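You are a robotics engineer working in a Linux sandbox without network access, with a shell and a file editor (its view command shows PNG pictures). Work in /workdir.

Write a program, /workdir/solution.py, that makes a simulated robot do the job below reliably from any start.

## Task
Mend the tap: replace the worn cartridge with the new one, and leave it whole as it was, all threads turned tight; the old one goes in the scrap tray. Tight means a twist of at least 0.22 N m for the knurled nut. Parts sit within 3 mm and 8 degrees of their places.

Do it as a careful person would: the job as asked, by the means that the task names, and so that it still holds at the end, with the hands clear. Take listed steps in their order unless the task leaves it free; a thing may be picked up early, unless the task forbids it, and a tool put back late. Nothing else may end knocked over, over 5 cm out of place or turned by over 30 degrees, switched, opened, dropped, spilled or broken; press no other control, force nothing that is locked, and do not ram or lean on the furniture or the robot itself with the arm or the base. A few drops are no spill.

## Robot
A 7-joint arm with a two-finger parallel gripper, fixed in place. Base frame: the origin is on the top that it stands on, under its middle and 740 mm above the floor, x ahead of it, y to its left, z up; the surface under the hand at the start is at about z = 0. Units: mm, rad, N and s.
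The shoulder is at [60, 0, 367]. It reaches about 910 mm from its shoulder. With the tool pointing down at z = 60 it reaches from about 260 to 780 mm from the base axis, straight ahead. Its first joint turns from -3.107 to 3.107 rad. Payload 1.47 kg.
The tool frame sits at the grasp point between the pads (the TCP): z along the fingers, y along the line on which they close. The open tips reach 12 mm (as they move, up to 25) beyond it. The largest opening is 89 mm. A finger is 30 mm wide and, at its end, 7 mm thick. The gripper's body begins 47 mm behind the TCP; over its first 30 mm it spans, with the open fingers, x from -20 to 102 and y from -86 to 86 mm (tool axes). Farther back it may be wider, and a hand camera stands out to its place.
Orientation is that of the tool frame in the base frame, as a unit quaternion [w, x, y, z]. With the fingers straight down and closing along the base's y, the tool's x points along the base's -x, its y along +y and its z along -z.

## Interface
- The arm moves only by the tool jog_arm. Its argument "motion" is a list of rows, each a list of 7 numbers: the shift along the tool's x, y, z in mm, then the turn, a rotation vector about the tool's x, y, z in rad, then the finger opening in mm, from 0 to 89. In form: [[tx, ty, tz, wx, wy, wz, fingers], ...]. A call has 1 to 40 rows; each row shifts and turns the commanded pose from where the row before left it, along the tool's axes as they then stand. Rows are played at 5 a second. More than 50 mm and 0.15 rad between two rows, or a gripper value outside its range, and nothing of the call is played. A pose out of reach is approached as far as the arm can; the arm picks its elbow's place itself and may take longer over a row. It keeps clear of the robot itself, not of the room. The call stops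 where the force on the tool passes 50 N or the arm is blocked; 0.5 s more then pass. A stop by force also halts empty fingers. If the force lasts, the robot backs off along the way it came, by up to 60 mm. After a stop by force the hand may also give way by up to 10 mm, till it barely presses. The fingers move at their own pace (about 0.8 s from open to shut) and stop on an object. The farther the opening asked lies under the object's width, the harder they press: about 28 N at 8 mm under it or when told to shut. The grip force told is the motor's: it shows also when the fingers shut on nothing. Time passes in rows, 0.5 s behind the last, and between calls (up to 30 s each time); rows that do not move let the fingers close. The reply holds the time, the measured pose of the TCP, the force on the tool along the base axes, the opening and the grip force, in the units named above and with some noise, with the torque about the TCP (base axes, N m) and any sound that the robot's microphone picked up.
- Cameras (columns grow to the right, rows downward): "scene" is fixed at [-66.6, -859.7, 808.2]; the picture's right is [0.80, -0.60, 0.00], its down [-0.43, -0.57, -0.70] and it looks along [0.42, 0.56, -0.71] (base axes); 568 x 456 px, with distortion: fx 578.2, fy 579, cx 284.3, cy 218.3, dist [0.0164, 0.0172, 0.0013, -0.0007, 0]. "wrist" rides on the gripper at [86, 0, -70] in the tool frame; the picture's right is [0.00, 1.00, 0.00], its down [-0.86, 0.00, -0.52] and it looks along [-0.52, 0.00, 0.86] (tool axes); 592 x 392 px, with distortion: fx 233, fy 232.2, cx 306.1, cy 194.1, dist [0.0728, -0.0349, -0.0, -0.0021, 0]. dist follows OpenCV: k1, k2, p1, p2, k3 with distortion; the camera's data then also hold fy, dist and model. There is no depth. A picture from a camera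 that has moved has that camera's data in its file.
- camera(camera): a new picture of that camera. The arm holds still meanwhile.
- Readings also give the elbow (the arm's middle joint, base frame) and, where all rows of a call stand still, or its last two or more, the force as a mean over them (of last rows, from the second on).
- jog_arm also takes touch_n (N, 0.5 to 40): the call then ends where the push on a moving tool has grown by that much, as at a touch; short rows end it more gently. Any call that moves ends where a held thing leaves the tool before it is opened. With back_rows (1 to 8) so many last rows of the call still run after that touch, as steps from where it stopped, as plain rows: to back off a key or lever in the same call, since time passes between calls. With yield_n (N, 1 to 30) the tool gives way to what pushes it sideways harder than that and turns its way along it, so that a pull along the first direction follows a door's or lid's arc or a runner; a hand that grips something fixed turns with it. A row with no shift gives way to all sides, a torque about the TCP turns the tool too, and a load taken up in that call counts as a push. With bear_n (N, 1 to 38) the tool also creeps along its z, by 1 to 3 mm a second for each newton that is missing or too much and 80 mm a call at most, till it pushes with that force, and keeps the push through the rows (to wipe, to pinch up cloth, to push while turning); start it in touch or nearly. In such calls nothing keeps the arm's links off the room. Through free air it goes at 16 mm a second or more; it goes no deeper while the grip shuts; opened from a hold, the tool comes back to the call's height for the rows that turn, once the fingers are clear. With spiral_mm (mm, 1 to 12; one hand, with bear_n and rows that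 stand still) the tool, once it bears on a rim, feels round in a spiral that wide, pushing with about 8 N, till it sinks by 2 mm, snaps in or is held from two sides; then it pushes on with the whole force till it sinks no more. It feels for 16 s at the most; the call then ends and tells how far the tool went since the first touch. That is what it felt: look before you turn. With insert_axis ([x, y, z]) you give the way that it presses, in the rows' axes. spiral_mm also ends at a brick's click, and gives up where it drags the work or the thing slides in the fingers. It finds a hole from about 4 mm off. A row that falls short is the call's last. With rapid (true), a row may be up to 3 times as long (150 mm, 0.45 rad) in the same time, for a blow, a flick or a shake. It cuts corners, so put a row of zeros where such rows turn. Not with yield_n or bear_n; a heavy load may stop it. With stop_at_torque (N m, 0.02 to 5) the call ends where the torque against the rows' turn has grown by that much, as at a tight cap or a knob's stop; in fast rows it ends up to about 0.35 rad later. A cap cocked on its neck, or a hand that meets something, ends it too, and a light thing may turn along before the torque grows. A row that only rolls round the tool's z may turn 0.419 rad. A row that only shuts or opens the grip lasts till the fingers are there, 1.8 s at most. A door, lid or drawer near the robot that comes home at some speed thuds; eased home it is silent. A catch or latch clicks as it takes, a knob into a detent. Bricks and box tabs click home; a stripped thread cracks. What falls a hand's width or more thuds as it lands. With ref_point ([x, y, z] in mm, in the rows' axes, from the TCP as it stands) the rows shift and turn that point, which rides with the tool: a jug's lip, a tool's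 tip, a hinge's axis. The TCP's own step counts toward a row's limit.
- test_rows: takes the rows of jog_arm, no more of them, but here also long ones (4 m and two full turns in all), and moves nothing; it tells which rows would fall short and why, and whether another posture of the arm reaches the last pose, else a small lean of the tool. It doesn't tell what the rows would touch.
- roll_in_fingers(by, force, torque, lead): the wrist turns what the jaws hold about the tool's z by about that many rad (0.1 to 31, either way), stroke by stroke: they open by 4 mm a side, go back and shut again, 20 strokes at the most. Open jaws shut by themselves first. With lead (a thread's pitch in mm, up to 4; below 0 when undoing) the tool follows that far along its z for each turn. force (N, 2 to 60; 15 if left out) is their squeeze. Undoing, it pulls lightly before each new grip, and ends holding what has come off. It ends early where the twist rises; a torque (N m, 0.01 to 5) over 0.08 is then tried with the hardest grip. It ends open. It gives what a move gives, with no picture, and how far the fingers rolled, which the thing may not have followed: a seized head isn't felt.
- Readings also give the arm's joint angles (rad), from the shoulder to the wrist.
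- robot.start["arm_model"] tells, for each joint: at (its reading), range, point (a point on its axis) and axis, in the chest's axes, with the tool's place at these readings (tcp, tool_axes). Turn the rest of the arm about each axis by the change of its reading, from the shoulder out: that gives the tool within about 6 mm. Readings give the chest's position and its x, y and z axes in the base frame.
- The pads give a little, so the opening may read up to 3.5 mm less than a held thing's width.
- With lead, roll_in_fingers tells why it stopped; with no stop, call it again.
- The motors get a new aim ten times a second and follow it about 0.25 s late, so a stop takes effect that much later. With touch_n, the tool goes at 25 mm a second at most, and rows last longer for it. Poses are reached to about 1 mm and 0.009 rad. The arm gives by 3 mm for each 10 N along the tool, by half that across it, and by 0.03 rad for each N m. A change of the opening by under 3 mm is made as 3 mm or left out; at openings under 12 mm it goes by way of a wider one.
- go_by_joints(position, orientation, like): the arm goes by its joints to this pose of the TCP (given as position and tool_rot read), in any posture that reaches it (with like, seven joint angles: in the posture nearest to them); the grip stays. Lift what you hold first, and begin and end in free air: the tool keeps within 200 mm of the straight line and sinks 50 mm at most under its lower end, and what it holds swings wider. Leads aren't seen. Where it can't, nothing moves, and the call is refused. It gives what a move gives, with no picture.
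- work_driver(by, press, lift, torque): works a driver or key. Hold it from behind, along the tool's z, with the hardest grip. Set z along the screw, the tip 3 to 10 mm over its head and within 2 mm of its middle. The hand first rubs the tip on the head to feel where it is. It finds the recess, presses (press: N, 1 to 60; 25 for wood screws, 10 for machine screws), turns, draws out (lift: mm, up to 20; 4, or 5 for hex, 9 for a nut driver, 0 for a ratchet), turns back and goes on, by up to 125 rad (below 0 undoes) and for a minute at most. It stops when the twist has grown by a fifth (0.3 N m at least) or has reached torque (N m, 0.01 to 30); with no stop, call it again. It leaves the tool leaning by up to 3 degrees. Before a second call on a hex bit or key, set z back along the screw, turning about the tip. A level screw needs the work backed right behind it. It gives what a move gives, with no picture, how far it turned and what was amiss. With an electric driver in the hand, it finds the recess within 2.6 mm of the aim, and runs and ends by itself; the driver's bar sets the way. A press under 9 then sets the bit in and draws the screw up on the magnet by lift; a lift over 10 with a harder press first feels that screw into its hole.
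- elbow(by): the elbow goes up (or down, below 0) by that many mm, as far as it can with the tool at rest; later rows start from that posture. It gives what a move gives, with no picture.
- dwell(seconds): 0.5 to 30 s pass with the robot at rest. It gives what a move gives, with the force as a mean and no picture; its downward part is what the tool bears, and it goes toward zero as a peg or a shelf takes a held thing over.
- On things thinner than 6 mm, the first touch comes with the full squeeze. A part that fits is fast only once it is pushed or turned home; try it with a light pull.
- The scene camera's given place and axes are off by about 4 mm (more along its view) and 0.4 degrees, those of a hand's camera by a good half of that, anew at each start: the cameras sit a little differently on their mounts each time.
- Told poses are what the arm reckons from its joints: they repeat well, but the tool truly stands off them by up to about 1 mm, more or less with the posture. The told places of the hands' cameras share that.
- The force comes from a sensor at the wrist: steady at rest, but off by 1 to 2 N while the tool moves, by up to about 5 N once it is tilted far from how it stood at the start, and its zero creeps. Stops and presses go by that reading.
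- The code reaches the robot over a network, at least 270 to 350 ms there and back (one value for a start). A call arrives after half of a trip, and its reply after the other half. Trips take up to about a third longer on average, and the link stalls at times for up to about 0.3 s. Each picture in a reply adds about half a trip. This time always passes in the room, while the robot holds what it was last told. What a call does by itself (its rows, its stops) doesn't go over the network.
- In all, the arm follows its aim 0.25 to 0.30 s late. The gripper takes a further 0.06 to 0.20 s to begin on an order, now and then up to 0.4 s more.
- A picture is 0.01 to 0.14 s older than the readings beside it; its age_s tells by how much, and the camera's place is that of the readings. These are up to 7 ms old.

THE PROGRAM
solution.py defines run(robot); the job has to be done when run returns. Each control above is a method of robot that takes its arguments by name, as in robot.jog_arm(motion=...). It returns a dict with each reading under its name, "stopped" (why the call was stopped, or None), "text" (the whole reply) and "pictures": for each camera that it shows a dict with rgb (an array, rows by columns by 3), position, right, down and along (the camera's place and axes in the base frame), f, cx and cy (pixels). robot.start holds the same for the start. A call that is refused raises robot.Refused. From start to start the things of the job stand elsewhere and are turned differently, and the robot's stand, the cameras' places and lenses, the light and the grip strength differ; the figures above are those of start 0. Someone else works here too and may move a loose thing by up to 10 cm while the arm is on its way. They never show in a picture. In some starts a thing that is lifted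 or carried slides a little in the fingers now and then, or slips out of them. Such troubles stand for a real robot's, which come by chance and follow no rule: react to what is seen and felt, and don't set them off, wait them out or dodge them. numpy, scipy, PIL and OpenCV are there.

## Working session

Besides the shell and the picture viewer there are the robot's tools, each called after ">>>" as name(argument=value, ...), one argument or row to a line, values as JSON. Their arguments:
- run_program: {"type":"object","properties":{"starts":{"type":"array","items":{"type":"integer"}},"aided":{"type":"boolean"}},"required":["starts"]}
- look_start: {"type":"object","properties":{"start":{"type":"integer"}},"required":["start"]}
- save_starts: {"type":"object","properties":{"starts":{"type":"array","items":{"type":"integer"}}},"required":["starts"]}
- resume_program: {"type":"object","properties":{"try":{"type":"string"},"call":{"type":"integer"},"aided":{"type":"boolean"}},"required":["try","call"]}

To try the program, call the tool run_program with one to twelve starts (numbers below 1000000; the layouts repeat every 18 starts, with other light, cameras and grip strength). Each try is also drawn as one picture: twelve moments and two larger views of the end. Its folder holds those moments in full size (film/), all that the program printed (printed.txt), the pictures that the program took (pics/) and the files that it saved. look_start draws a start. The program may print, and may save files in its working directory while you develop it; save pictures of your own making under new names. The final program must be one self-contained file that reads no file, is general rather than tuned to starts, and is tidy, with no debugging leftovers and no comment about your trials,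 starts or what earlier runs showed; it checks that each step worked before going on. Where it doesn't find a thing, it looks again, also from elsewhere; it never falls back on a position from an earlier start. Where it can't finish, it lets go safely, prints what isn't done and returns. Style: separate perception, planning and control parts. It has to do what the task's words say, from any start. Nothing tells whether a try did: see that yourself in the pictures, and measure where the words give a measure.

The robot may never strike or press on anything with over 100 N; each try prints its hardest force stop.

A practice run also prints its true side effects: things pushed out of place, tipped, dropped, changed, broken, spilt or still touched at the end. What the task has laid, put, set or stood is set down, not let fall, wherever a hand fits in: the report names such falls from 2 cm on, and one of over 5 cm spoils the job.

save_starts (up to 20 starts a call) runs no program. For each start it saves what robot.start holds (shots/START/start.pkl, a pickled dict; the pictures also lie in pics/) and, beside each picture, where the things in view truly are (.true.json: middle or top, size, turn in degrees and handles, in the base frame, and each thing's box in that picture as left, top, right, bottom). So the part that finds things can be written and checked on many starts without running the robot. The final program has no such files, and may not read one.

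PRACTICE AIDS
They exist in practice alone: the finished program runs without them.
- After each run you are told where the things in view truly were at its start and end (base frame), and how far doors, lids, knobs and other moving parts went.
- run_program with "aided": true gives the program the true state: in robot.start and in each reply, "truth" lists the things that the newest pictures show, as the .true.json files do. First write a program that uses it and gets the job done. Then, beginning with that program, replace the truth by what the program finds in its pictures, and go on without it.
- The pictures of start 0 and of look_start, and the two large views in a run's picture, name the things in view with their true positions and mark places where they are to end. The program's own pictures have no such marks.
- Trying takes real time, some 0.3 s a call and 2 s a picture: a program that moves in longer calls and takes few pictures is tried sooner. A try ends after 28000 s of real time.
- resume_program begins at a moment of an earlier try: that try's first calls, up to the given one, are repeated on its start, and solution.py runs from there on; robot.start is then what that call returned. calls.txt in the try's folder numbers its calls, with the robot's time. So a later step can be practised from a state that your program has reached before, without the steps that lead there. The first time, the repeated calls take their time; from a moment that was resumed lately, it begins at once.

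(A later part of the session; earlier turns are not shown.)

```bash
cd /workdir && cat src/d_plan.py
```

```text
# ======================================================================================
# Planning
# ======================================================================================

SHOULDER = np.array([60.0, 0.0, 367.0])
WRIST_HEIGHT, WRIST_OFFSET, ARM_LENGTH = 247.0, 76.0, 632.0
NEAREST_REACH = 200.0
CAMERA_AT = np.array([86.0, 0.0, 70.0])     # in the hand's frame
PITCHES = (-1.05, 0.52)                 # between these the hand and its camera clear the table
CARRY_HEIGHT = 42.0                     # of a carried part over the table
PLAY = 15.0                             # by how much the fingers stand wider than a fallen part
MARGIN = 30.0                           # a hand that is farther from everything counts as clear


@dataclass(frozen=True)
class Block:
    """A box with rounded edges that stands for a known thing."""
    pose: Pose
    half: tuple
    rounding: float = 0.0

    @staticmethod
    def rod(start, end, radius):
        along = end - start
        turn = Rotation.align_vectors([along], [UP])[0].as_matrix()
        return Block(Pose((start + end) / 2, turn), (0, 0, np.linalg.norm(along) / 2), radius)

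    def distance(self, points):
        beyond = np.abs(self.pose.local(points)) - self.half
        return np.linalg.norm(np.maximum(beyond, 0), axis=-1) + np.minimum(beyond.max(-1), 0) - self.rounding


def fixture_blocks(tap):
    """The board, the tap's body and the spout."""
    spout = (tap @ Pose.of(0, 0, 0, SPOUT_YAW)).at(SPOUT_LINE)
    return [Block(tap, (BOARD_HALF[0], BOARD_HALF[1] + 12, BOARD_TOP + 4)),
            Block.rod(tap.p, tap.at([0, 0, 75]), 27.0),
            *(Block.rod(start, end, 12.0) for start, end in zip(spout, spout[1:]))]


def part_blocks(part, pose):
    if part in CARTRIDGES:
        return [Block.rod(pose.at([0, 0, 12]), pose.at([0, 0, 30]), 17.0), Block.rod(pose.p, pose.at([0, 0, 60]), 7.0)]
    rounding = part.height / 2
    blocks = [Block(pose @ Pose.of(0, 0, rounding), (part.radius - rounding,) * 2 + (0,), rounding)]
    if part is HANDLE:
        blocks.append(Block.rod(pose.at([0, 0, 20]), pose.at([68, 0, 23]), 10.0))
    return blocks


def part_points(part):
    """Points on the corners of a part."""
    points = [circle([0, 0, height], radius, "grey", 8).points for radius, height in part.profile if radius]
    return np.concatenate(points + [np.linspace([30, 0, 20], [75, 0, 22], 4)] * (part is HANDLE))


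def underside(part, pose):
    return pose.at(part_points(part))[:, 2].min()


def resting(part, point, ground, yaw, pitch):
    """A part that rests on the ground with its waist over a point."""
    pose = Pose.of(*point[:2], 0, yaw, pitch) @ Pose.of(0, 0, -WAIST)
    return pose.shifted(UP * (ground - underside(part, pose)))


def tray_blocks(tray):
    """The four walls."""
    x, y = TRAY_HALF - 2
    return [Block(tray @ Pose.of(*middle, 0), (*half, TRAY_RIM)) for sign in (-1, 1)
            for middle, half in (((sign * x, 0), (2, y)), ((0, sign * y), (x, 2)))]


def hand_points(opening, steep=False):
    """Points all over the hand, in its own frame; the wrist counts too if the hand leans steeply."""
    side, tip = opening / 2, np.interp(opening, [33, 70, 89], [25.5, 19, 13])
    boxes = [((-38, 38), (-53, 53), (60, 130)), ((-22, 22), (-53, 53), (47, 60)),
             ((-57, -38), (-25, 25), (85, 125)), ((75, 105), (-45, 45), (60, 105)),
             ((38, 75), (-25, 25), (85, 105)), ((-42, 42), (-42, 42), (130, 260))]
    boxes += [((-80, 80), (-80, 80), (210, 310))] * steep
    for sign in (-1, 1):
        boxes += [((-12, 12), (sign * side, sign * (side + 9)), (-tip, 15)),
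                  ((-15, 15), (sign * side, sign * (side + 28)), (15, 45)),
                  ((-18, 18), (sign * side, sign * (side + 44)), (45, 72))]
    grids = (np.meshgrid(*(np.linspace(low, high, int(abs(high - low) / 20) + 2) for low, high in box)) for box in boxes)
    return np.concatenate([np.stack(grid, -1).reshape(-1, 3) for grid in grids])


class Space:
    """The room over the table; a cell is empty once a camera has seen the table through it."""
    STEP = 12.0
    OVERHANG = 10       # layers in which a thing may stand out over empty cells

    def __init__(self):
        axes = np.arange(-600, 960, self.STEP), np.arange(-900, 900, self.STEP), np.arange(1, 25) * self.STEP
        self.cells = np.stack(np.meshgrid(*axes, indexing="ij"), -1).astype(np.float32)
        self.empty = np.zeros(self.cells.shape[:3], bool)
        self._distances = None

    def carve(self, view, tap):
        """Takes in a view; the board and the tray are low, so they count like the table."""
        low = (view.table | view.red).astype(np.uint8)
        board = tap.at([[x * BOARD_HALF[0], y * BOARD_HALF[1], BOARD_TOP]
                        for x in np.linspace(-1, 1, 5) for y in np.linspace(-1, 1, 9)])
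        pixels = view.project(board[view.shows(board)])
        if len(pixels) > 2:
            cv2.fillConvexPoly(low, cv2.convexHull(pixels.round().astype(np.int32)), 1)
        low = np.pad(low, 1)
        index = np.nonzero(~self.empty)
        cells = self.cells[index]
        column, row = np.clip(view.project(cells).round() + 1, 0, np.array(low.shape[::-1]) - 1).astype(int).T
        sight = view.camera.p - cells
        self.empty[index] = (low[row, column] > 0) & (sight[:, 2] > 0.5 * np.hypot(sight[:, 0], sight[:, 1]))
        self._distances = None

    def explain(self, blocks, margin=22.0):
        """Leaves the cells round known things to their blocks."""
        index = np.nonzero(~self.empty)
        self.empty[index] = np.min([block.distance(self.cells[index]) for block in blocks], 0) < margin
        self._distances = None

    def distance(self, points):
        """How far the points are from all that may be there."""
        if self._distances is None:
            layers = np.arange(self.empty.shape[2] + 5)
            heights = np.where(self.empty.any(-1), self.empty.argmax(-1), self.empty.shape[2])
            taken = layers < ndimage.grey_closing(heights, 3)[..., None]
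            taken[..., :self.OVERHANG] |= ~self.empty[..., :self.OVERHANG]
            taken = ndimage.binary_opening(taken, np.ones((2, 2, 1)))
            self._distances = (ndimage.distance_transform_edt(~taken) - 0.7) * self.STEP
        index = (points - self.cells[0, 0, 0]) / self.STEP
        return ndimage.map_coordinates(self._distances, np.moveaxis(index, -1, 0), order=1, mode="nearest")


def heading(point):
    return np.arctan2(point[1] - SHOULDER[1], point[0] - SHOULDER[0])


def radius_of(point):
    return np.hypot(*(point - SHOULDER)[:2])


def polar(direction, radius, height):
    return np.array([SHOULDER[0] + radius * np.cos(direction), SHOULDER[1] + radius * np.sin(direction), height])


def wrist_roll(hand):
    """About where the last joint stands for a hand pose."""
    return wrap(heading(hand.p) - hand.yaw)


def overreach(hand):
    """By how much a hand pose is too far for the arm."""
    wrist = hand.at(UP * WRIST_HEIGHT) - SHOULDER
    along = wrist @ hand.R[:, 2]
    return np.hypot(np.linalg.norm(wrist - along * hand.R[:, 2]) - WRIST_OFFSET, along) - ARM_LENGTH


def in_reach(hand):
    return overreach(hand) < 0 and radius_of(hand.at(UP * WRIST_HEIGHT)) > NEAREST_REACH


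def drawn_in(hand, nearest=0.0):
    """The pose, shifted toward or from the arm's axis until the arm reaches it."""
    outward = polar(heading(hand.p), 1, 0) - polar(0, 0, 0)
    hand = hand.shifted(outward * max(nearest - radius_of(hand.p), 0))
    while overreach(hand) > 0 and radius_of(hand.p) > 300:
        hand = hand.shifted(-outward * (overreach(hand) + 0.5))
    return hand


def at_height(hand, height):
    return hand.shifted(UP * (height - hand.p[2]))


def backed(hand, by):
    return hand @ Pose.of(0, 0, by)


def way_in(hand):
    return [backed(hand, by) for by in (0, 25, 50, 75, 100)]


def is_steep(hand):
    return bool(abs(hand.pitch) > 0.58)


def level(hand):
    return Pose.of(*hand.p, hand.yaw)


def line(start, goal, step):
    """Poses on the straight way."""
    turn, lean = wrap(goal.yaw - start.yaw), goal.pitch - start.pitch
    count = int(np.ceil(max(np.linalg.norm(goal.p - start.p) / step, (abs(turn) + abs(lean)) / 0.125, 1)))
    return [Pose.of(*(start.p + share * (goal.p - start.p)), start.yaw + share * turn, start.pitch + share * lean)
            for share in np.arange(1, count + 1) / count]


def sweep(start, roll, goal, height, step=35.0):
    """Upright poses on a level arc round the arm's axis; the hand turns the way that its last joint allows."""
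    swing = wrap(heading(goal.p) - heading(start.p))
    near, far = radius_of(start.p), radius_of(goal.p)
    turn = swing + roll - wrap(roll + wrist_roll(goal) - wrist_roll(start))
    count = int(np.ceil(max(np.hypot(far - near, swing * max(near, far)) / step, abs(turn) / 0.125, 1)))
    return [drawn_in(Pose.of(*polar(heading(start.p) + share * swing, near + share * (far - near), height),
                             start.yaw + share * turn))
            for share in np.arange(count + 1) / count]


def grasp_pose(part, place, yaw, pitch=0.0):
    """The hand on a part that stands at place; it leans about the middle of its pads."""
    return backed(Pose.of(*place.at(UP * (part.hold - 18)), yaw, pitch), 18)


def lengthwise(held):
    """Whether a part is held by its two ends."""
    return abs(held.R[1, 2]) > 0.7


def span(part, held):
    """The width of a fallen part between the pads."""
    return part.height if lengthwise(held) else 2 * part.radius


def lean_of(held):
    """The pitch of a part in the hand."""
    return np.pi / 2 if lengthwise(held) else np.arctan2(held.R[0, 2], held.R[2, 2])


def rest_for(held):
    """The most nearly upright pitch for a held part to rest with, the hand's pitch for it, and what that lacks."""
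    rests = np.pi * np.array([0.5] if lengthwise(held) else [0, 0.5, -0.5, 1])
    pitches = wrap(rests - lean_of(held))
    possible = np.clip(pitches, *PITCHES)
    lacks = np.abs(pitches - possible)
    index = np.argmax(lacks < 0.15)
    return rests[index], possible[index], lacks[index]


class Planner:
    """Knows where things are, and chooses hand poses and ways that keep clear of them."""
    YAWS = np.radians(np.arange(0, 360, 15))
    LEANS = (0.0, 0.12, -0.12, 0.22, -0.22, 0.35, -0.35)
    TRAVEL_HEIGHTS = (150.0, 175.0, 200.0, 240.0, 290.0, 345.0)

    def __init__(self):
        self.space = Space()
        self.tap = self.tray = None
        self.places = {}        # of the parts that are not in the hand
        self.strangers = []     # blocks for unknown things that were felt
        self.hindered = []      # hand poses that something was in the way of

    def home(self, part):
        return self.tap.shifted(UP * part.home)

    def on_tap(self, place):
        return np.hypot(*(place.p - self.tap.p)[:2]) < 15 and place.p[2] > 60

    def in_tray(self, points, margin=0.0):
        return self.tray is not None and np.all(np.abs(self.tray.local(points)[..., :2]) < TRAY_HALF - margin)

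    def tray_holds(self, place, margin=0.0):
        """Whether all of the worn cartridge is over the tray."""
        return self.in_tray(place.at(part_points(WORN)), margin)

    def ground(self, point):
        """The height that a loose part stands at."""
        if np.all(np.abs(self.tap.local(point)[:2]) < BOARD_HALF):
            return BOARD_TOP
        return TRAY_FLOOR if self.in_tray(point) else 0.0

    def blocks(self, without=None):
        blocks = fixture_blocks(self.tap) + self.strangers + (tray_blocks(self.tray) if self.tray else [])
        return blocks + [block for part, place in self.places.items() if part is not without
                         for block in part_blocks(part, place)]

    def in_sight(self, points, view):
        """Whether only empty room lies between a wrist camera and each of some points near the table."""
        fingers = Block(view.hand @ Pose.of(0, 0, 30), (20, 95, 55))
        rays = points[:, None] + np.linspace(-0.06, 0.9, 25)[:, None] * (view.camera.p - points)[:, None]
        room = np.min([self.space.distance(rays)] + [block.distance(rays) for block in self.blocks() + [fingers]], 0)
        return np.all(room > 3, 1)

    def crowding(self, hands, points, blocks):
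        """A cost that is 0 where the points, riding with the hand poses, are clear of everything."""
        points = np.array([hand.at(points) for hand in hands])
        unseen = np.clip(1 - self.space.distance(points) / MARGIN, 0, 1)
        known = np.min([block.distance(points) for block in blocks], 0) if blocks else np.full(unseen.shape, MARGIN)
        costs = unseen ** 2 + np.clip(1 - known / MARGIN, 0, 1) ** 2 + 10 * np.clip(8 - known, 0, 10)
        return costs.sum(1).max()

    def cost(self, hand, points, blocks):
        """How bad it is to bring the hand to a pose along its own axis."""
        if not in_reach(hand):
            return np.inf
        tried = sum((abs(np.sin(hand.yaw - other.yaw)) < 0.4) + 2 * (np.trace(hand.R.T @ other.R) > 2.8)
                    for other in self.hindered if np.hypot(*(hand.p - other.p)[:2]) < 20)
        return self.crowding(way_in(hand), points, blocks) + roll_cost(hand) + 50 * tried

    def cramped(self, part):
        """Whether the hand has no room to take a standing part from above."""
        points, blocks = hand_points(part.opening), self.blocks(without=part)
        return not any(min(block.distance(pose.at(points)).min() for pose in way_in(hand) for block in blocks) > 0
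                       for hand in self.grasps(part)[:5])

    def tap_pose(self, part, yaws):
        """The hand on a part that sits on the tap, with the best of the yaws from the lever."""
        hands = [grasp_pose(part, self.home(part), self.tap.yaw + yaw) for yaw in yaws]
        return min(hands, key=lambda hand: self.cost(hand, hand_points(part.opening), []))

    def grasps(self, part):
        """Hand poses for a loose part, the best first."""
        place, points, blocks = self.places[part], hand_points(part.opening), self.blocks(without=part)
        yaws = place.yaw + (np.array([0, np.pi]) if part is HANDLE else self.YAWS)

        def cost(hand):
            fitting = at_height(self.tap @ place.inverse() @ hand, part.home + part.hold)
            keyed = part in (HANDLE, NEW)
            return self.cost(hand, points, blocks) + 60 * abs(hand.pitch) + keyed * min(self.cost(fitting, points, []), 20)
        return ranked([grasp_pose(part, place, yaw, lean) for yaw in yaws for lean in self.LEANS], cost)

    def awkward_grasps(self, part):
        """Hand poses for a part that has fallen or is cramped, the best first; good ones let it be stood up."""
        place, blocks = self.places[part], self.blocks(without=part)
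        axis = np.arctan2(*place.R[1::-1, 2])
        yaws = self.YAWS if np.sin(place.tilt) < LEANING else axis + np.array([0, np.pi])
        if part is HANDLE and np.sin(place.tilt) < LEANING:
            yaws = np.arctan2(*place.R[1::-1, 0]) + np.array([0, np.pi])
        holds = [(min(WAIST, part.height / 2 + 3), yaw) for yaw in yaws]
        if abs(place.R[2, 2]) < 0.3:
            holds += [(part.height / 2, axis + turn) for turn in (-np.pi / 2, np.pi / 2)]
        hands = []
        for (height, yaw), pitch in product(holds, (PITCHES[1], 0.3, 0.0, -0.3, -0.55, -0.8, -1.0)):
            pad = place.at(UP * height)
            hands.append(backed(Pose.of(*pad[:2], max(pad[2], self.ground(pad) + 15), yaw, pitch), 18))

        def cost(hand):
            held = hand.inverse() @ place
            rest, _, lack = rest_for(held)
            righting = 15 * (abs(rest) > max(place.tilt - 0.3, 0)) + 120 * lack
            inward = is_steep(hand) * (1 - np.cos(hand.yaw - heading(hand.p)))
            return (self.cost(hand, hand_points(span(part, held) + PLAY, is_steep(hand)), blocks) + 5 * abs(hand.pitch)
                    + 10 * lengthwise(held) + 40 * inward + righting * (part is not WORN))
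        return ranked(hands, cost)

    def parkings(self, part, held, start):
        """Hand poses that set a held part on free table near the tap, as upright as can be, the best first."""
        spots = level_grid(self.tap.p, 420, 20.0, 12.0).reshape(-1, 3)
        blocks = self.blocks()
        room = np.min([self.space.distance(spots)] + [block.distance(spots) for block in blocks], 0)
        x, y, _ = self.tap.local(spots).T
        beyond_spout = np.abs(wrap(np.arctan2(y, x) - SPOUT_YAW)) < 0.8
        worth = (0.5 * (np.hypot(x, y) + np.abs(y)) + 0.6 * np.hypot(*(spots - start.p).T[:2]) + 120 * beyond_spout
                 + 6 * np.clip(90 - room, 0, None) + 3 * np.clip(np.abs(np.hypot(*(spots - SHOULDER).T[:2]) - 460) - 170, 0, None))
        worth += 1000 * (room < 60)
        rest, pitch, _ = rest_for(held)
        steep = bool(abs(pitch) > 0.6)
        points = hand_points(max(part.opening, span(part, held) + 22 * steep), steep)
        points = np.concatenate([points, held.at(part_points(part))])
        costs = {}
        for index in np.argsort(worth)[:600:3] if steep else np.argsort(worth)[:25]:
            outward = heading(spots[index]) + np.array([-0.15, 0, 0.15]) + np.pi * (pitch > 0)
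            for turn in wrap(outward - start.yaw if steep else self.YAWS[::2]):
                hand = setting(part, held, spots[index], 0.0, start.yaw + turn, pitch)
                costs[hand] = self.cost(hand, points, blocks) + worth[index] / 50 + 0.6 * abs(turn)
                if rest and np.isfinite(costs[hand]):
                    again = Pose.of(*spots[index, :2], 38, np.arctan2(*(hand @ held).R[1::-1, 2]), PITCHES[1])
                    costs[hand] += min(self.cost(again, hand_points(part.opening), blocks), 50)
        return ranked(costs, costs.get)

    def scrappings(self, held, start):
        """Hand poses that set the held cartridge in the tray, standing or lying, the best first."""
        lean = lean_of(held)
        square = np.round(lean / (np.pi / 2)) * np.pi / 2 - lean
        points, blocks = hand_points(span(WORN, held) + PLAY), self.blocks()
        costs = {}
        for x, y in product((-1, 0, 1), repeat=2):
            spot = self.tray.at([*(TRAY_HALF - 32) * [x, y], 0])
            for yaw, more in product(self.tray.yaw + self.YAWS[::2], self.LEANS[:5]):
                hand = setting(WORN, held, spot, TRAY_FLOOR, yaw, np.clip(square + more, *PITCHES))
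                if self.tray_holds(hand @ held, 12):
                    costs[hand] = (self.cost(hand, points, blocks) + 40 * abs(hand.pitch - square)
                                   + 3 * (abs(x) + abs(y)) + abs(wrap(yaw - start.yaw)))
        return ranked(costs, costs.get)

    def route(self, start, roll, goal, points):
        """The lowest clear way: straight up, across, and down to the goal."""
        blocks = self.blocks() if self.tap else []
        ways = []
        for height in self.TRAVEL_HEIGHTS[0 if self.tap else -1:]:
            height = max(height, goal.p[2], min(start.p[2], 180))
            across = sweep(start, roll, goal, height)
            ways.append((self.crowding(across[2:-2] or across, points, blocks) + height / 25, across))
        across = min(ways, key=lambda way: way[0])[1]
        up = [drawn_in(pose) for pose in line(start, at_height(level(start), across[0].p[2]), 25.0)]
        down = [drawn_in(pose) for pose in line(at_height(level(goal), across[0].p[2]), goal, 25.0)]
        return up + across[1:] + down

    def lowest(self, poses, points, margin, floor):
        """For each pose, the lowest height from which up the points keep a margin from everything."""
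        heights, blocks = np.arange(floor, self.TRAVEL_HEIGHTS[-1], 6.0), self.blocks()
        lowest = []
        for pose in poses:
            stack = at_height(pose, 0).at(points) + heights[:, None, None] * UP
            room = np.min([self.space.distance(stack)] + [block.distance(stack) for block in blocks], 0)
            lowest.append(heights[np.any(room < margin, 1)].max(initial=floor - 6.0) + 6.0)
        return np.array(lowest)

    def carriage(self, start, roll, goal, part, held):
        """A low way for a held part, which crosses the board's edge by the shortest line."""
        load = held.at(part_points(part))
        points = np.concatenate([hand_points(span(part, held), is_steep(goal)), load])
        floor = CARRY_HEIGHT - min((load @ pose.R[2]).min() for pose in (start, level(start), goal))
        leaving, coming = (np.hypot(*((pose @ held).p - self.tap.p)[:2]) < 15 for pose in (start, goal))
        ways = []
        for side in (1, -1) if leaving != coming else (0,):
            aside = self.tap.R[:, 0] * side * (BOARD_HALF[0] + part.radius + 20)
            first, last = level(start).shifted(aside * leaving), level(goal).shifted(aside * coming)
            across = sweep(first, wrap(roll + wrap(wrist_roll(first) - wrist_roll(start))), last, floor, 18.0)
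            poses = [start] + line(start, first, 30.0)[:-1] + across + line(last, goal, 30.0)
            heights = ndimage.maximum_filter1d(self.lowest(poses, points, 15.0, floor), 3)
            heights[-1] = max(heights[-1], goal.p[2])
            heights = np.minimum(np.maximum.accumulate(heights), np.maximum.accumulate(heights[::-1])[::-1])
            poses = [drawn_in(at_height(pose, height)) for pose, height in zip(poses, heights)]
            lengths = np.linalg.norm(np.diff([pose.p for pose in poses], axis=0), axis=1)
            ways.append((lengths @ (heights[1:] - floor + 20), poses))
        poses = [start]
        for pose in min(ways, key=lambda way: way[0])[1] + [goal]:
            if np.linalg.norm(pose.p - poses[-1].p) > 3 or abs(wrap(pose.yaw - poses[-1].yaw)) > 0.02 or pose is goal:
                poses += line(poses[-1], pose, 36.0)
        return poses[1:]

    def viewpoints(self, point, roll):
        """Low hand poses that show a point freely from three sides, beginning near the last joint's roll."""
        rolls = np.linspace(1, -1, 9) * np.copysign(2.3, roll)
        hands = [drawn_in(Pose.of(*point[:2], 150, heading(point) - roll) @ Pose.of(15, 0, 0), 240.0) for roll in rolls]
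        heights = self.lowest(hands, hand_points(89), 25.0, point[2] + 110)
        hands = [drawn_in(at_height(hand, height)) for hand, height in zip(hands, heights)]
        sights = np.array([np.linspace(point + UP * WAIST, hand.at(CAMERA_AT), 30)[5:] for hand in hands])
        room = np.min([block.distance(sights) for block in self.blocks()], (0, 2))
        faults = np.clip(20 - room, 0, 25) / 10 + heights / 80

        def worth(trio):
            return np.sqrt(np.diff(trio)).sum() - faults[list(trio)].sum()
        return [hands[index] for index in max(combinations(range(len(hands)), 3), key=worth)]

    def lookout(self, point, height, roll=0.0):
        """A hand pose from which the camera shows a point and what is round it."""
        return drawn_in(Pose.of(*point[:2], height, heading(point) - roll), nearest=260.0)


def roll_cost(hand):
    roll = abs(wrist_roll(hand))
    return 0.2 * roll + 60 * max(roll - 2.4, 0) ** 2


def setting(part, held, spot, ground, yaw, pitch):
    """The hand pose with this yaw and pitch in which a held part touches the ground at a spot."""
    hand = Pose.of(0, 0, 0, yaw, pitch)
    place = hand @ held
    return hand.shifted([*(spot - place.at(UP * WAIST))[:2], ground - underside(part, place)])


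def ranked(hands, cost):
    costs = {hand: cost(hand) for hand in hands}
    return sorted((hand for hand in costs if np.isfinite(costs[hand])), key=costs.get)
```

```bash
cd /workdir && cat src/e_arm.py
```

```text
# ======================================================================================
# Control
# ======================================================================================

FLIP = np.array([1.0, -1.0, -1.0])      # between the hand's axes and the robot's tool axes
SLIPPED = "left the tool"
SQUEEZE = 7.5                           # by how much the fingers are told to close beyond a part's width


class Trouble(Exception):
    """A step did not work."""


class Missed(Trouble):
    """The fingers did not get a part."""

    def __init__(self, part, how="was not where the fingers reached for it"):
        super().__init__(f"the {part.name} {how}")
        self.part = part


class Dropped(Missed):
    """The held part has left the fingers."""

    def __init__(self, part):
        super().__init__(part, "slipped out of the fingers")


class Arm:
    """Moves the hand between poses, and notices when it is stopped or loses what it holds."""

    def __init__(self, robot):
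        self.robot = robot
        self.opening = 89.0
        self.holding = None
        self.sounds = []
        self._note(robot.start)
        self.mount = self.pose.inverse() @ told_camera(robot.start["pictures"]["wrist"])

    def _note(self, reply):
        w, x, y, z = reply["tool_rot"]
        self.pose = Pose(np.array(reply["position"], float), Rotation.from_quat([x, y, z, w]).as_matrix() * FLIP)
        self.gap = reply["finger_gap"]
        self.joints, self.elbow = reply["joint angles"], np.array(reply["elbow"], float)
        self.roll = self.joints[6]
        self.stopped = reply["stopped"] or ""
        if reply.get("heard"):
            self.sounds.append(str(reply["heard"]))
        if self.holding and (SLIPPED in self.stopped or self.gap < self.opening + 2.5):
            part, self.holding = self.holding, None
            raise Dropped(part)
        return self.stopped

    def heard(self, sound):
        """Whether that sound came since the last time of asking."""
        sounds, self.sounds = self.sounds, []
        return any(sound in text for text in sounds)

    def look(self, camera="wrist"):
        picture = self.robot.camera(camera=camera)["pictures"][camera]
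        return View(picture, self.pose @ self.mount, self.pose) if camera == "wrist" else View(picture, told_camera(picture))

    def _rows(self, poses):
        rows, before = [], self.pose
        for pose in poses:
            step = before.inverse() @ pose
            turn = Rotation.from_matrix(step.R).as_rotvec()
            rows.append([*map(float, step.p * FLIP), *map(float, turn * FLIP), self.opening])
            before = pose
        return rows

    def _play(self, rows, **options):
        for first in range(0, len(rows), 40):
            if self._note(self.robot.jog_arm(motion=rows[first:first + 40], **options)):
                break
        return self.stopped

    def _still(self, count=1):
        return [[0, 0, 0, 0, 0, 0, self.opening]] * count

    def reaches(self, poses):
        sparse = poses[::-1][::int(np.ceil(len(poses) / 30))][::-1]
        return not self.robot.test_rows(motion=self._rows(sparse)).get("would fall short")

    def follow(self, poses):
        """Goes through the poses and comes to rest."""
        steps, before = [], self.pose
        for pose in poses:
            steps += line(before, pose, 45.0)
            before = pose
        if SLIPPED in self._play(self._rows(steps) + self._still()):    # fingers that only pressed have come off
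            self.follow(steps[np.argmin([np.linalg.norm(step.p - self.pose.p) for step in steps]):])
        elif self.stopped:
            raise Trouble(f"the arm was {self.stopped.split(';')[0]}")

    def move(self, goal, step=30.0):
        self.follow(line(self.pose, goal, step))

    def rise(self, by, step=20.0):
        self.follow([drawn_in(pose) for pose in line(self.pose, self.pose.shifted(UP * by), step)])

    def straighten(self):
        if abs(self.pose.pitch) > 0.05:
            self.follow([drawn_in(pose) for pose in line(self.pose, level(self.pose), 30.0)])

    def raise_elbow(self):
        """Brings the elbow back up if it has swung aside."""
        if abs((self.elbow - SHOULDER) @ turn_z(heading(self.pose.p))[:, 1]) > 120:
            self._note(self.robot.elbow(by=300))

    @property
    def twisted(self):
        """Whether the forearm has turned over, as it may after the hand leant steeply."""
        return abs(self.joints[4]) > 1.7

    def untwist(self):
        """Turns the forearm back; the hand swings, so it has to be high over the table."""
        x, y, z, w = Rotation.from_matrix(self.pose.R * FLIP).as_quat()
        like = [heading(self.pose.p), -0.3, 0.0, 2.2, 0.0, 1.2, wrist_roll(self.pose)]
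        self._note(self.robot.go_by_joints(position=self.pose.p.tolist(), orientation=[w, x, y, z], like=like))

    def feel(self, goal, touch, step=5.0, **options):
        """Goes straight toward the goal until it touches something; tells whether it did."""
        return bool(self._play(self._rows(line(self.pose, goal, step)) + self._still(), touch_n=touch, **options))

    def settle(self, goal, tolerance=0.35):
        """Creeps the last bit onto a pose."""
        for _ in range(5):
            miss = goal.p - self.pose.p
            if np.hypot(*miss[:2]) < tolerance and abs(miss[2]) < 0.8 and abs(wrap(goal.yaw - self.pose.yaw)) < 0.012:
                break
            self.move(goal)

    def fingers(self, opening):
        self.opening = float(min(opening, 89))
        self._play(self._still())

    def grip(self, part, width):
        """Shuts the fingers on a part where it has about that width."""
        self.fingers(width - SQUEEZE)
        self._play(self._still(2))
        if abs(self.gap - width) > 4:
            raise Missed(part)
        self.holding = part

    def comes_up(self, part):
        """Tries the part between the fingers with a light pull."""
        self.fingers(part.width - SQUEEZE)
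        self._play(self._still(2))
        return not self.feel(self.pose.shifted(UP * 8), touch=8, step=1.0)

    def release(self, opening):
        self.holding = None
        self.fingers(opening)

    def press(self, force):
        """Pushes down with the fingertips, and lifts them off again."""
        self._play(self._still(10), bear_n=force)
        self._play(self._rows(line(self.pose, self.pose.shifted(UP * 10), 5.0)) + self._still())

    def wiggle(self, turn):
        """Turns the held part about the hand's axis while it bears lightly on what is under it."""
        count = int(np.ceil(abs(turn) / 0.02))
        self._play([[0, 0, 0, 0, 0, -turn / count, self.opening]] * count, bear_n=5, yield_n=1.5, stop_at_torque=0.3)

    def feel_round(self):
        """Lets a held part that bears on a rim find its way in."""
        self._play(self._still(5), bear_n=9, spiral_mm=3)

    def screw(self, turn, force, torque):
        """Turns the nut between the jaws, clockwise if turn is above 0; returns why it stopped."""
        lead = float(np.sign(turn) * THREAD_PITCH)
        return self._note(self.robot.roll_in_fingers(by=turn, force=force, torque=torque, lead=lead))
```

```bash
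cd /workdir && sed -n 1,330p src/f_job.py
```

```text
# ======================================================================================
# The job
# ======================================================================================

SURE, FAINT = 0.55, 0.35    # support from which a part counts as seen: anywhere, and where it is expected
CLEAR = 155.0               # a part whose foot is this high passes over the cartridge's stem
TRIES = 5


class Job:
    def __init__(self, robot):
        self.robot = robot
        self.arm = Arm(robot)
        self.plan = Planner()
        self.held = None            # pose of the held part in the hand
        self.gripped = None         # the same as a free fit told it when the part was gripped

    # ---------------------------------------------------------------- looking and going

    def look(self):
        view = self.arm.look()
        if self.plan.tap and view.hand.p[2] > 130:
            self.plan.space.carve(view, self.plan.tap)
        return view

    def route(self, goal):
        if self.arm.holding:
            return self.plan.carriage(self.arm.pose, self.arm.roll, goal, self.arm.holding, self.held)
        return self.plan.route(self.arm.pose, self.arm.roll, goal, hand_points(self.arm.gap))

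    def limber(self):
        """Brings the empty arm back into its usual posture."""
        self.arm.raise_elbow()
        if self.arm.twisted:
            self.arm.follow(self.route(self.plan.lookout(polar(heading(self.arm.pose.p), 370, 0), 420)))
            self.arm.untwist()

    def travel(self, goal):
        if not self.arm.holding:
            self.limber()
        self.arm.follow(self.route(goal))

    def above(self, hand):
        """The pose over a hand pose from which it is looked at and approached."""
        if self.arm.holding:
            return drawn_in(hand.shifted(UP * CARRY_HEIGHT))
        return drawn_in(backed(hand, np.clip((150 - hand.p[2]) / np.cos(hand.pitch), 55, 130)))

    def choose(self, hands):
        """The first of the hand poses that the arm can get to."""
        if not self.arm.holding:
            self.limber()
        for hand in hands[:12]:
            if self.arm.reaches(self.route(self.above(hand)) + [hand]):
                return hand
        raise Trouble("the arm reaches no fitting pose")

    def descend(self, hand, part=None):
        """Lowers the hand with care; part is the loose one that it goes for."""
        if self.arm.feel(hand, touch=7):
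            self.plan.hindered.append(hand)
            raise Missed(part, "was not reached") if part else Trouble("something is in the hand's way")

    def survey(self):
        """Finds the tap and the tray, sets the camera right and maps the room."""
        self.plan = Planner()
        scene = self.arm.look("scene")
        board = find_board(scene) or self.seek(find_board)
        side = np.sign(wrist_roll(board))
        views = []
        for x, y, z, yaw in ((20, 0, 345, 0), (60, 130, 345, 1.3), (90, -130, 345, 2.4), (0, 0, 250, 1.4), (0, 0, 195, 0)):
            hand = Pose.of(*board.at([x, y * side, z]), board.yaw + side * yaw)
            self.travel(drawn_in(hand, nearest=280.0 if z > 300 else 0.0))
            views.append(self.look())
        dots, score = find_dots(views[-2:], board.p, 45, HANDLE.home + DOT_HEIGHT)
        flipped = abs(wrap(dots.yaw - board.yaw)) > np.pi / 2
        tap, mount, support = calibrate(views, Pose.of(*dots.p[:2], 0, board.yaw + np.pi * flipped), self.arm.mount)
        if score < 0.12 or support < SURE:
            raise Trouble("the tap was not made out")
        self.arm.mount, self.plan.tap = mount, tap
        self.plan.places = {part: self.plan.home(part) for part in (HANDLE, DOME, NUT, WORN)}
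        self.plan.tray = find_tray(scene)
        for view in [scene] + views:
            self.plan.space.carve(view, tap)
        self.plan.space.explain(self.plan.blocks())
        self.spot(NEW, views, tap.p, 420)

    def seek(self, finder):
        """Looks over the whole table, with both cameras, for the board or the tray."""
        start = heading(self.arm.pose.p)
        for direction in sorted(np.arange(-1.6, 1.7, 0.8), key=lambda direction: abs(direction - start)):
            self.travel(self.plan.lookout(polar(direction, 430, 0), 345, roll=2.4))
            found = finder(self.look()) or finder(self.arm.look("scene"))
            if found:
                return found
        raise Trouble("the tap or the tray was not found")

    def spot(self, part, views, centre, reach):
        """Notes where the views show a loose part; tells whether they do."""
        found = []
        for view in views:
            place, support = find_part(view, part, centre, reach, 0.0)
            if place is None or support < SURE or self.plan.ground(place.p):
                for ground in (TRAY_FLOOR, BOARD_TOP):
                    place, support = find_part(view, part, centre, reach, ground)
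                    if place is not None and self.plan.ground(place.p) == ground and support >= SURE:
                        break
                else:
                    continue
            found.append((support / np.linalg.norm(view.camera.p - place.p), place))
        if found:
            self.plan.places[part] = max(found, key=lambda entry: entry[0])[1]
            self.plan.space.explain(part_blocks(part, self.plan.places[part]))
        return bool(found)

    def inspect(self, part, point):
        """Looks at a point from three sides; returns the likeliest pose of a part there and its support."""
        views = []
        for hand in self.plan.viewpoints(point, self.arm.roll):
            self.travel(hand)
            views.append(self.look())
        place, support = find_body(views, part, point)
        if self.plan.on_tap(place):
            place = at_height(self.plan.tap, place.p[2])
        elif place.tilt < LEANING:
            place = Pose.of(*place.p[:2], self.plan.ground(place.p))
        if part is HANDLE and place.tilt < LEANING:
            place = find_lever(views, place)
        return place, support

    def sightings(self, part, stations):
        """Looks down from some stations, and yields the points where a part seems to be."""
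        for centre, height, roll in stations:
            self.travel(self.plan.lookout(centre, height, roll))
            view = self.look()
            place, support = find_part(view, part, centre, height, 0.0)
            if support >= SURE:
                yield place.p
            yield from find_strays(view, part, centre, 1.3 * height, self.plan.in_sight)[:2]
            if FAINT <= support < SURE:
                yield place.p

    def leads(self, part, last):
        """Yields points where a part may be: round its last place, anywhere, on the board, on the tap."""
        tap = self.plan.tap
        if last is not None:
            yield from self.sightings(part, [(last, 200, roll) for roll in (0.0, 2.2, -2.2)])
            yield last * [1, 1, 0]
        around = tap.at([[0, 0, 0], [150, 180, 0], [150, -180, 0], [-100, -200, 0], [-100, 200, 0], [330, 0, 0]])
        yield from self.sightings(part, [(centre, 290, roll) for roll in (0.0, 2.2) for centre in around])
        yield from (tap.at([0, y, 0]) for y in (-55, 55, -110, 110))
        yield tap.at(UP * (part.rest - 2))

    def search(self, part):
        """Finds a part, however it lies."""
        last = self.plan.places.pop(part, None)
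        taken = [place.p for place in self.plan.places.values() if not self.plan.on_tap(place)]
        enough = FAINT if part in (NUT, NEW) else SURE      # little else has the colours of these two
        best = (None, 0.75 * enough)
        self.arm.fingers(89)
        for point in self.leads(part, last and last.p):
            if all(np.linalg.norm(point - other) > 25 for other in taken):
                taken.append(point)
                best = max(best, self.inspect(part, point), key=lambda find: find[1])
                if best[1] >= enough:
                    break
        if best[0] is None:
            raise Trouble(f"the {part.name} was not found")
        self.plan.places[part] = best[0]
        self.plan.space.explain(part_blocks(part, best[0]))

    def see_tray(self):
        """Finds the tray anew, rising till the camera shows it."""
        for _ in range(3):
            tray = find_tray(self.look(), self.plan.tray.p, 180, 2.0)
            if tray:
                return tray
            self.arm.rise(45)
        return self.seek(find_tray)

    def see_lug(self):
        """Looks straight down on the new cartridge to see which way its lug points; False if it is not there."""
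        for roll in (0.0, 2.0, -2.0):
            hand = Pose.of(*self.plan.places[NEW].p[:2], 190, heading(self.plan.places[NEW].p) - roll)
            self.travel(drawn_in(hand @ Pose.of(-self.arm.mount.p[0], 0, 0), nearest=240.0))
            view = self.look()
            if self.spot(NEW, [view], self.plan.places[NEW].p, 130):
                self.plan.places[NEW], score = find_lug([view], self.plan.places[NEW])
                if score > 0.25:
                    return True
        return False

    def note_grip(self, part, place):
        """Shuts the fingers on a part that stands at about place, and sees how it lies in them."""
        self.arm.grip(part, part.width)
        del self.plan.places[part]
        view = self.look()
        centred = place.shifted(-view.hand.R[:, 1] * view.hand.local(place.at(UP * part.hold))[1])
        seen, support = fit_part(view, part, centred, STANDING)
        place = seen if support >= FAINT and not self.plan.on_tap(place) else centred
        self.held = view.hand.inverse() @ place
        self.gripped = view.hand.inverse() @ fit_part(view, part, place, IN_FINGERS)[0]
        return view

    def check_hold(self):
        """Sees whether the held part has slid in the fingers; returns its pose, and whether that was seen."""
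        if self.gripped is None:
            return self.arm.pose @ self.held, False
        part, view = self.arm.holding, self.look()
        seen, support = find_slide(view, part, view.hand @ self.gripped)
        seen = view.hand.inverse() @ seen
        slide = seen @ self.gripped.inverse()
        sure = support >= FAINT and part is not WORN
        if sure and (np.linalg.norm(seen.p - self.gripped.p) > 1.5 or slide.tilt > 0.01):
            self.held, self.gripped = slide @ self.held, seen
        return view.hand @ self.held, sure

    # ---------------------------------------------------------------- taking and setting down

    def take_loose(self, part):
        """Picks up a loose part. One that has fallen or is cramped is first stood on free table, unless it is scrap."""
        if part not in self.plan.places:
            self.search(part)
        for _ in range(TRIES + 1):
            if self.is_on_tap(part):
                raise Trouble(f"the {part.name} has fallen onto the tap")
            if self.plan.places[part].tilt > LEANING or self.plan.cramped(part):
                self.take_awkward(part)
                if part is WORN:
                    return
                self.park()
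            elif (part is not NEW or self.see_lug()) and self.take_standing(part):
                return
            self.search(part)
        raise Trouble(f"the {part.name} does not stay standing in its place")

    def take_standing(self, part):
        """Picks up a part that stands on the table, looking on the way down; False if it is not seen there."""
        hand = self.choose(self.plan.grasps(part))
        self.arm.fingers(part.opening)
        self.travel(self.above(hand))
        for stage, lift in enumerate((part.height + 48 - part.hold, 0.0, None)):
            before = self.plan.places[part]
            place, support = fit_part(self.look(), part, before, STANDING)
            if support >= FAINT and np.linalg.norm(place.p - before.p) < 8:
                self.plan.places[part] = place
                hand = grasp_pose(part, place, hand.yaw + wrap(place.yaw - before.yaw), hand.pitch)
            elif stage < 2:
                self.plan.hindered.append(hand)
                self.arm.move(self.above(hand))
                return False
            if lift is not None:
                self.descend(backed(hand, lift), part)
        self.arm.settle(hand, tolerance=0.7)
        self.note_grip(part, self.plan.places[part])
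        self.arm.move(drawn_in(backed(self.arm.pose, 40)), step=8.0)
        return True

    def take_awkward(self, part):
        """Picks up a part as it lies, from whichever side there is room."""
        place = self.plan.places[part]
        hand = self.choose(self.plan.awkward_grasps(part))
        width = span(part, hand.inverse() @ place)
        self.arm.fingers(width + PLAY)
        self.travel(self.above(hand))
        self.descend(backed(hand, 45), part)
        self.arm.settle(backed(hand, 45), tolerance=1.0)
        self.descend(hand, part)
        self.arm.settle(hand, tolerance=1.0)
        self.arm.grip(part, width)
        del self.plan.places[part]
        held = self.arm.pose.inverse() @ place
        self.held, self.gripped = held.shifted([0, -held.at(UP * part.height / 2)[1], 0]), None
        self.arm.rise(8, step=4.0)
        self.arm.move(drawn_in(backed(self.arm.pose, 45 + 70 * is_steep(hand))), step=8.0)
        self.arm.straighten()

    def reach_round(self, part, yaws):
        """Brings the open fingers down round a part on the tap."""
        hand = at_height(self.plan.tap_pose(part, yaws), self.plan.places[part].p[2] + part.hold)
        self.arm.fingers(part.opening)
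        self.travel(self.above(hand))
        self.descend(hand)
        self.arm.settle(hand)

    def take_from_tap(self, part, yaws):
        self.reach_round(part, yaws)
        return self.note_grip(part, self.plan.places[part])

    def set_down(self, hand):
        """Lowers the held part until it bears, and lets go; False if it meets something too soon."""
        part = self.arm.holding
        self.arm.feel(hand.shifted(UP * 20), touch=5)
        for _ in range(4):
            height = self.arm.pose.p[2]
            if not self.arm.feel(hand.shifted(-UP * 10), touch=3.5, step=1.5) or height - self.arm.pose.p[2] < 1.5:
                break
        place, seen = self.check_hold()
        ground = self.plan.ground(place.at(UP * WAIST))
        if underside(part, place) - ground > (5 if seen else 22):
            self.arm.move(self.above(hand))
            return False
        self.plan.places[part] = place if place.tilt > LEANING else Pose.of(*place.at(UP * WAIST)[:2], ground, place.yaw)
        self.arm.release(self.arm.gap + (PLAY if part is WORN else 26))
        self.arm.rise(max(part.height + 45 - self.arm.pose.p[2], 50))
        self.arm.straighten()
        return True

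    def park(self):
        """Stands the held part on free table."""
        part = self.arm.holding
        for _ in range(TRIES):
            hand = self.choose(self.plan.parkings(part, self.held, self.arm.pose))
            spot = (hand @ self.held).at(UP * WAIST)
            self.travel(self.above(hand))
            view = self.look()
            self.plan.tray = find_tray(view, spot, 250, 3.0) or self.plan.tray
            for other, place in list(self.plan.places.items()):
                if not self.plan.on_tap(place) and place.tilt < LEANING and np.linalg.norm(place.p - spot) < 200:
                    self.spot(other, [view], place.p, 120)
            if min(block.distance(spot) for block in self.plan.blocks()) < part.radius + 25:
                continue
            if self.set_down(hand):
                return
            self.plan.strangers.append(Block.rod(spot, spot + 20 * UP, 30.0))
        raise Trouble(f"no room was found for the {part.name}")

    def recover(self, trouble):
```

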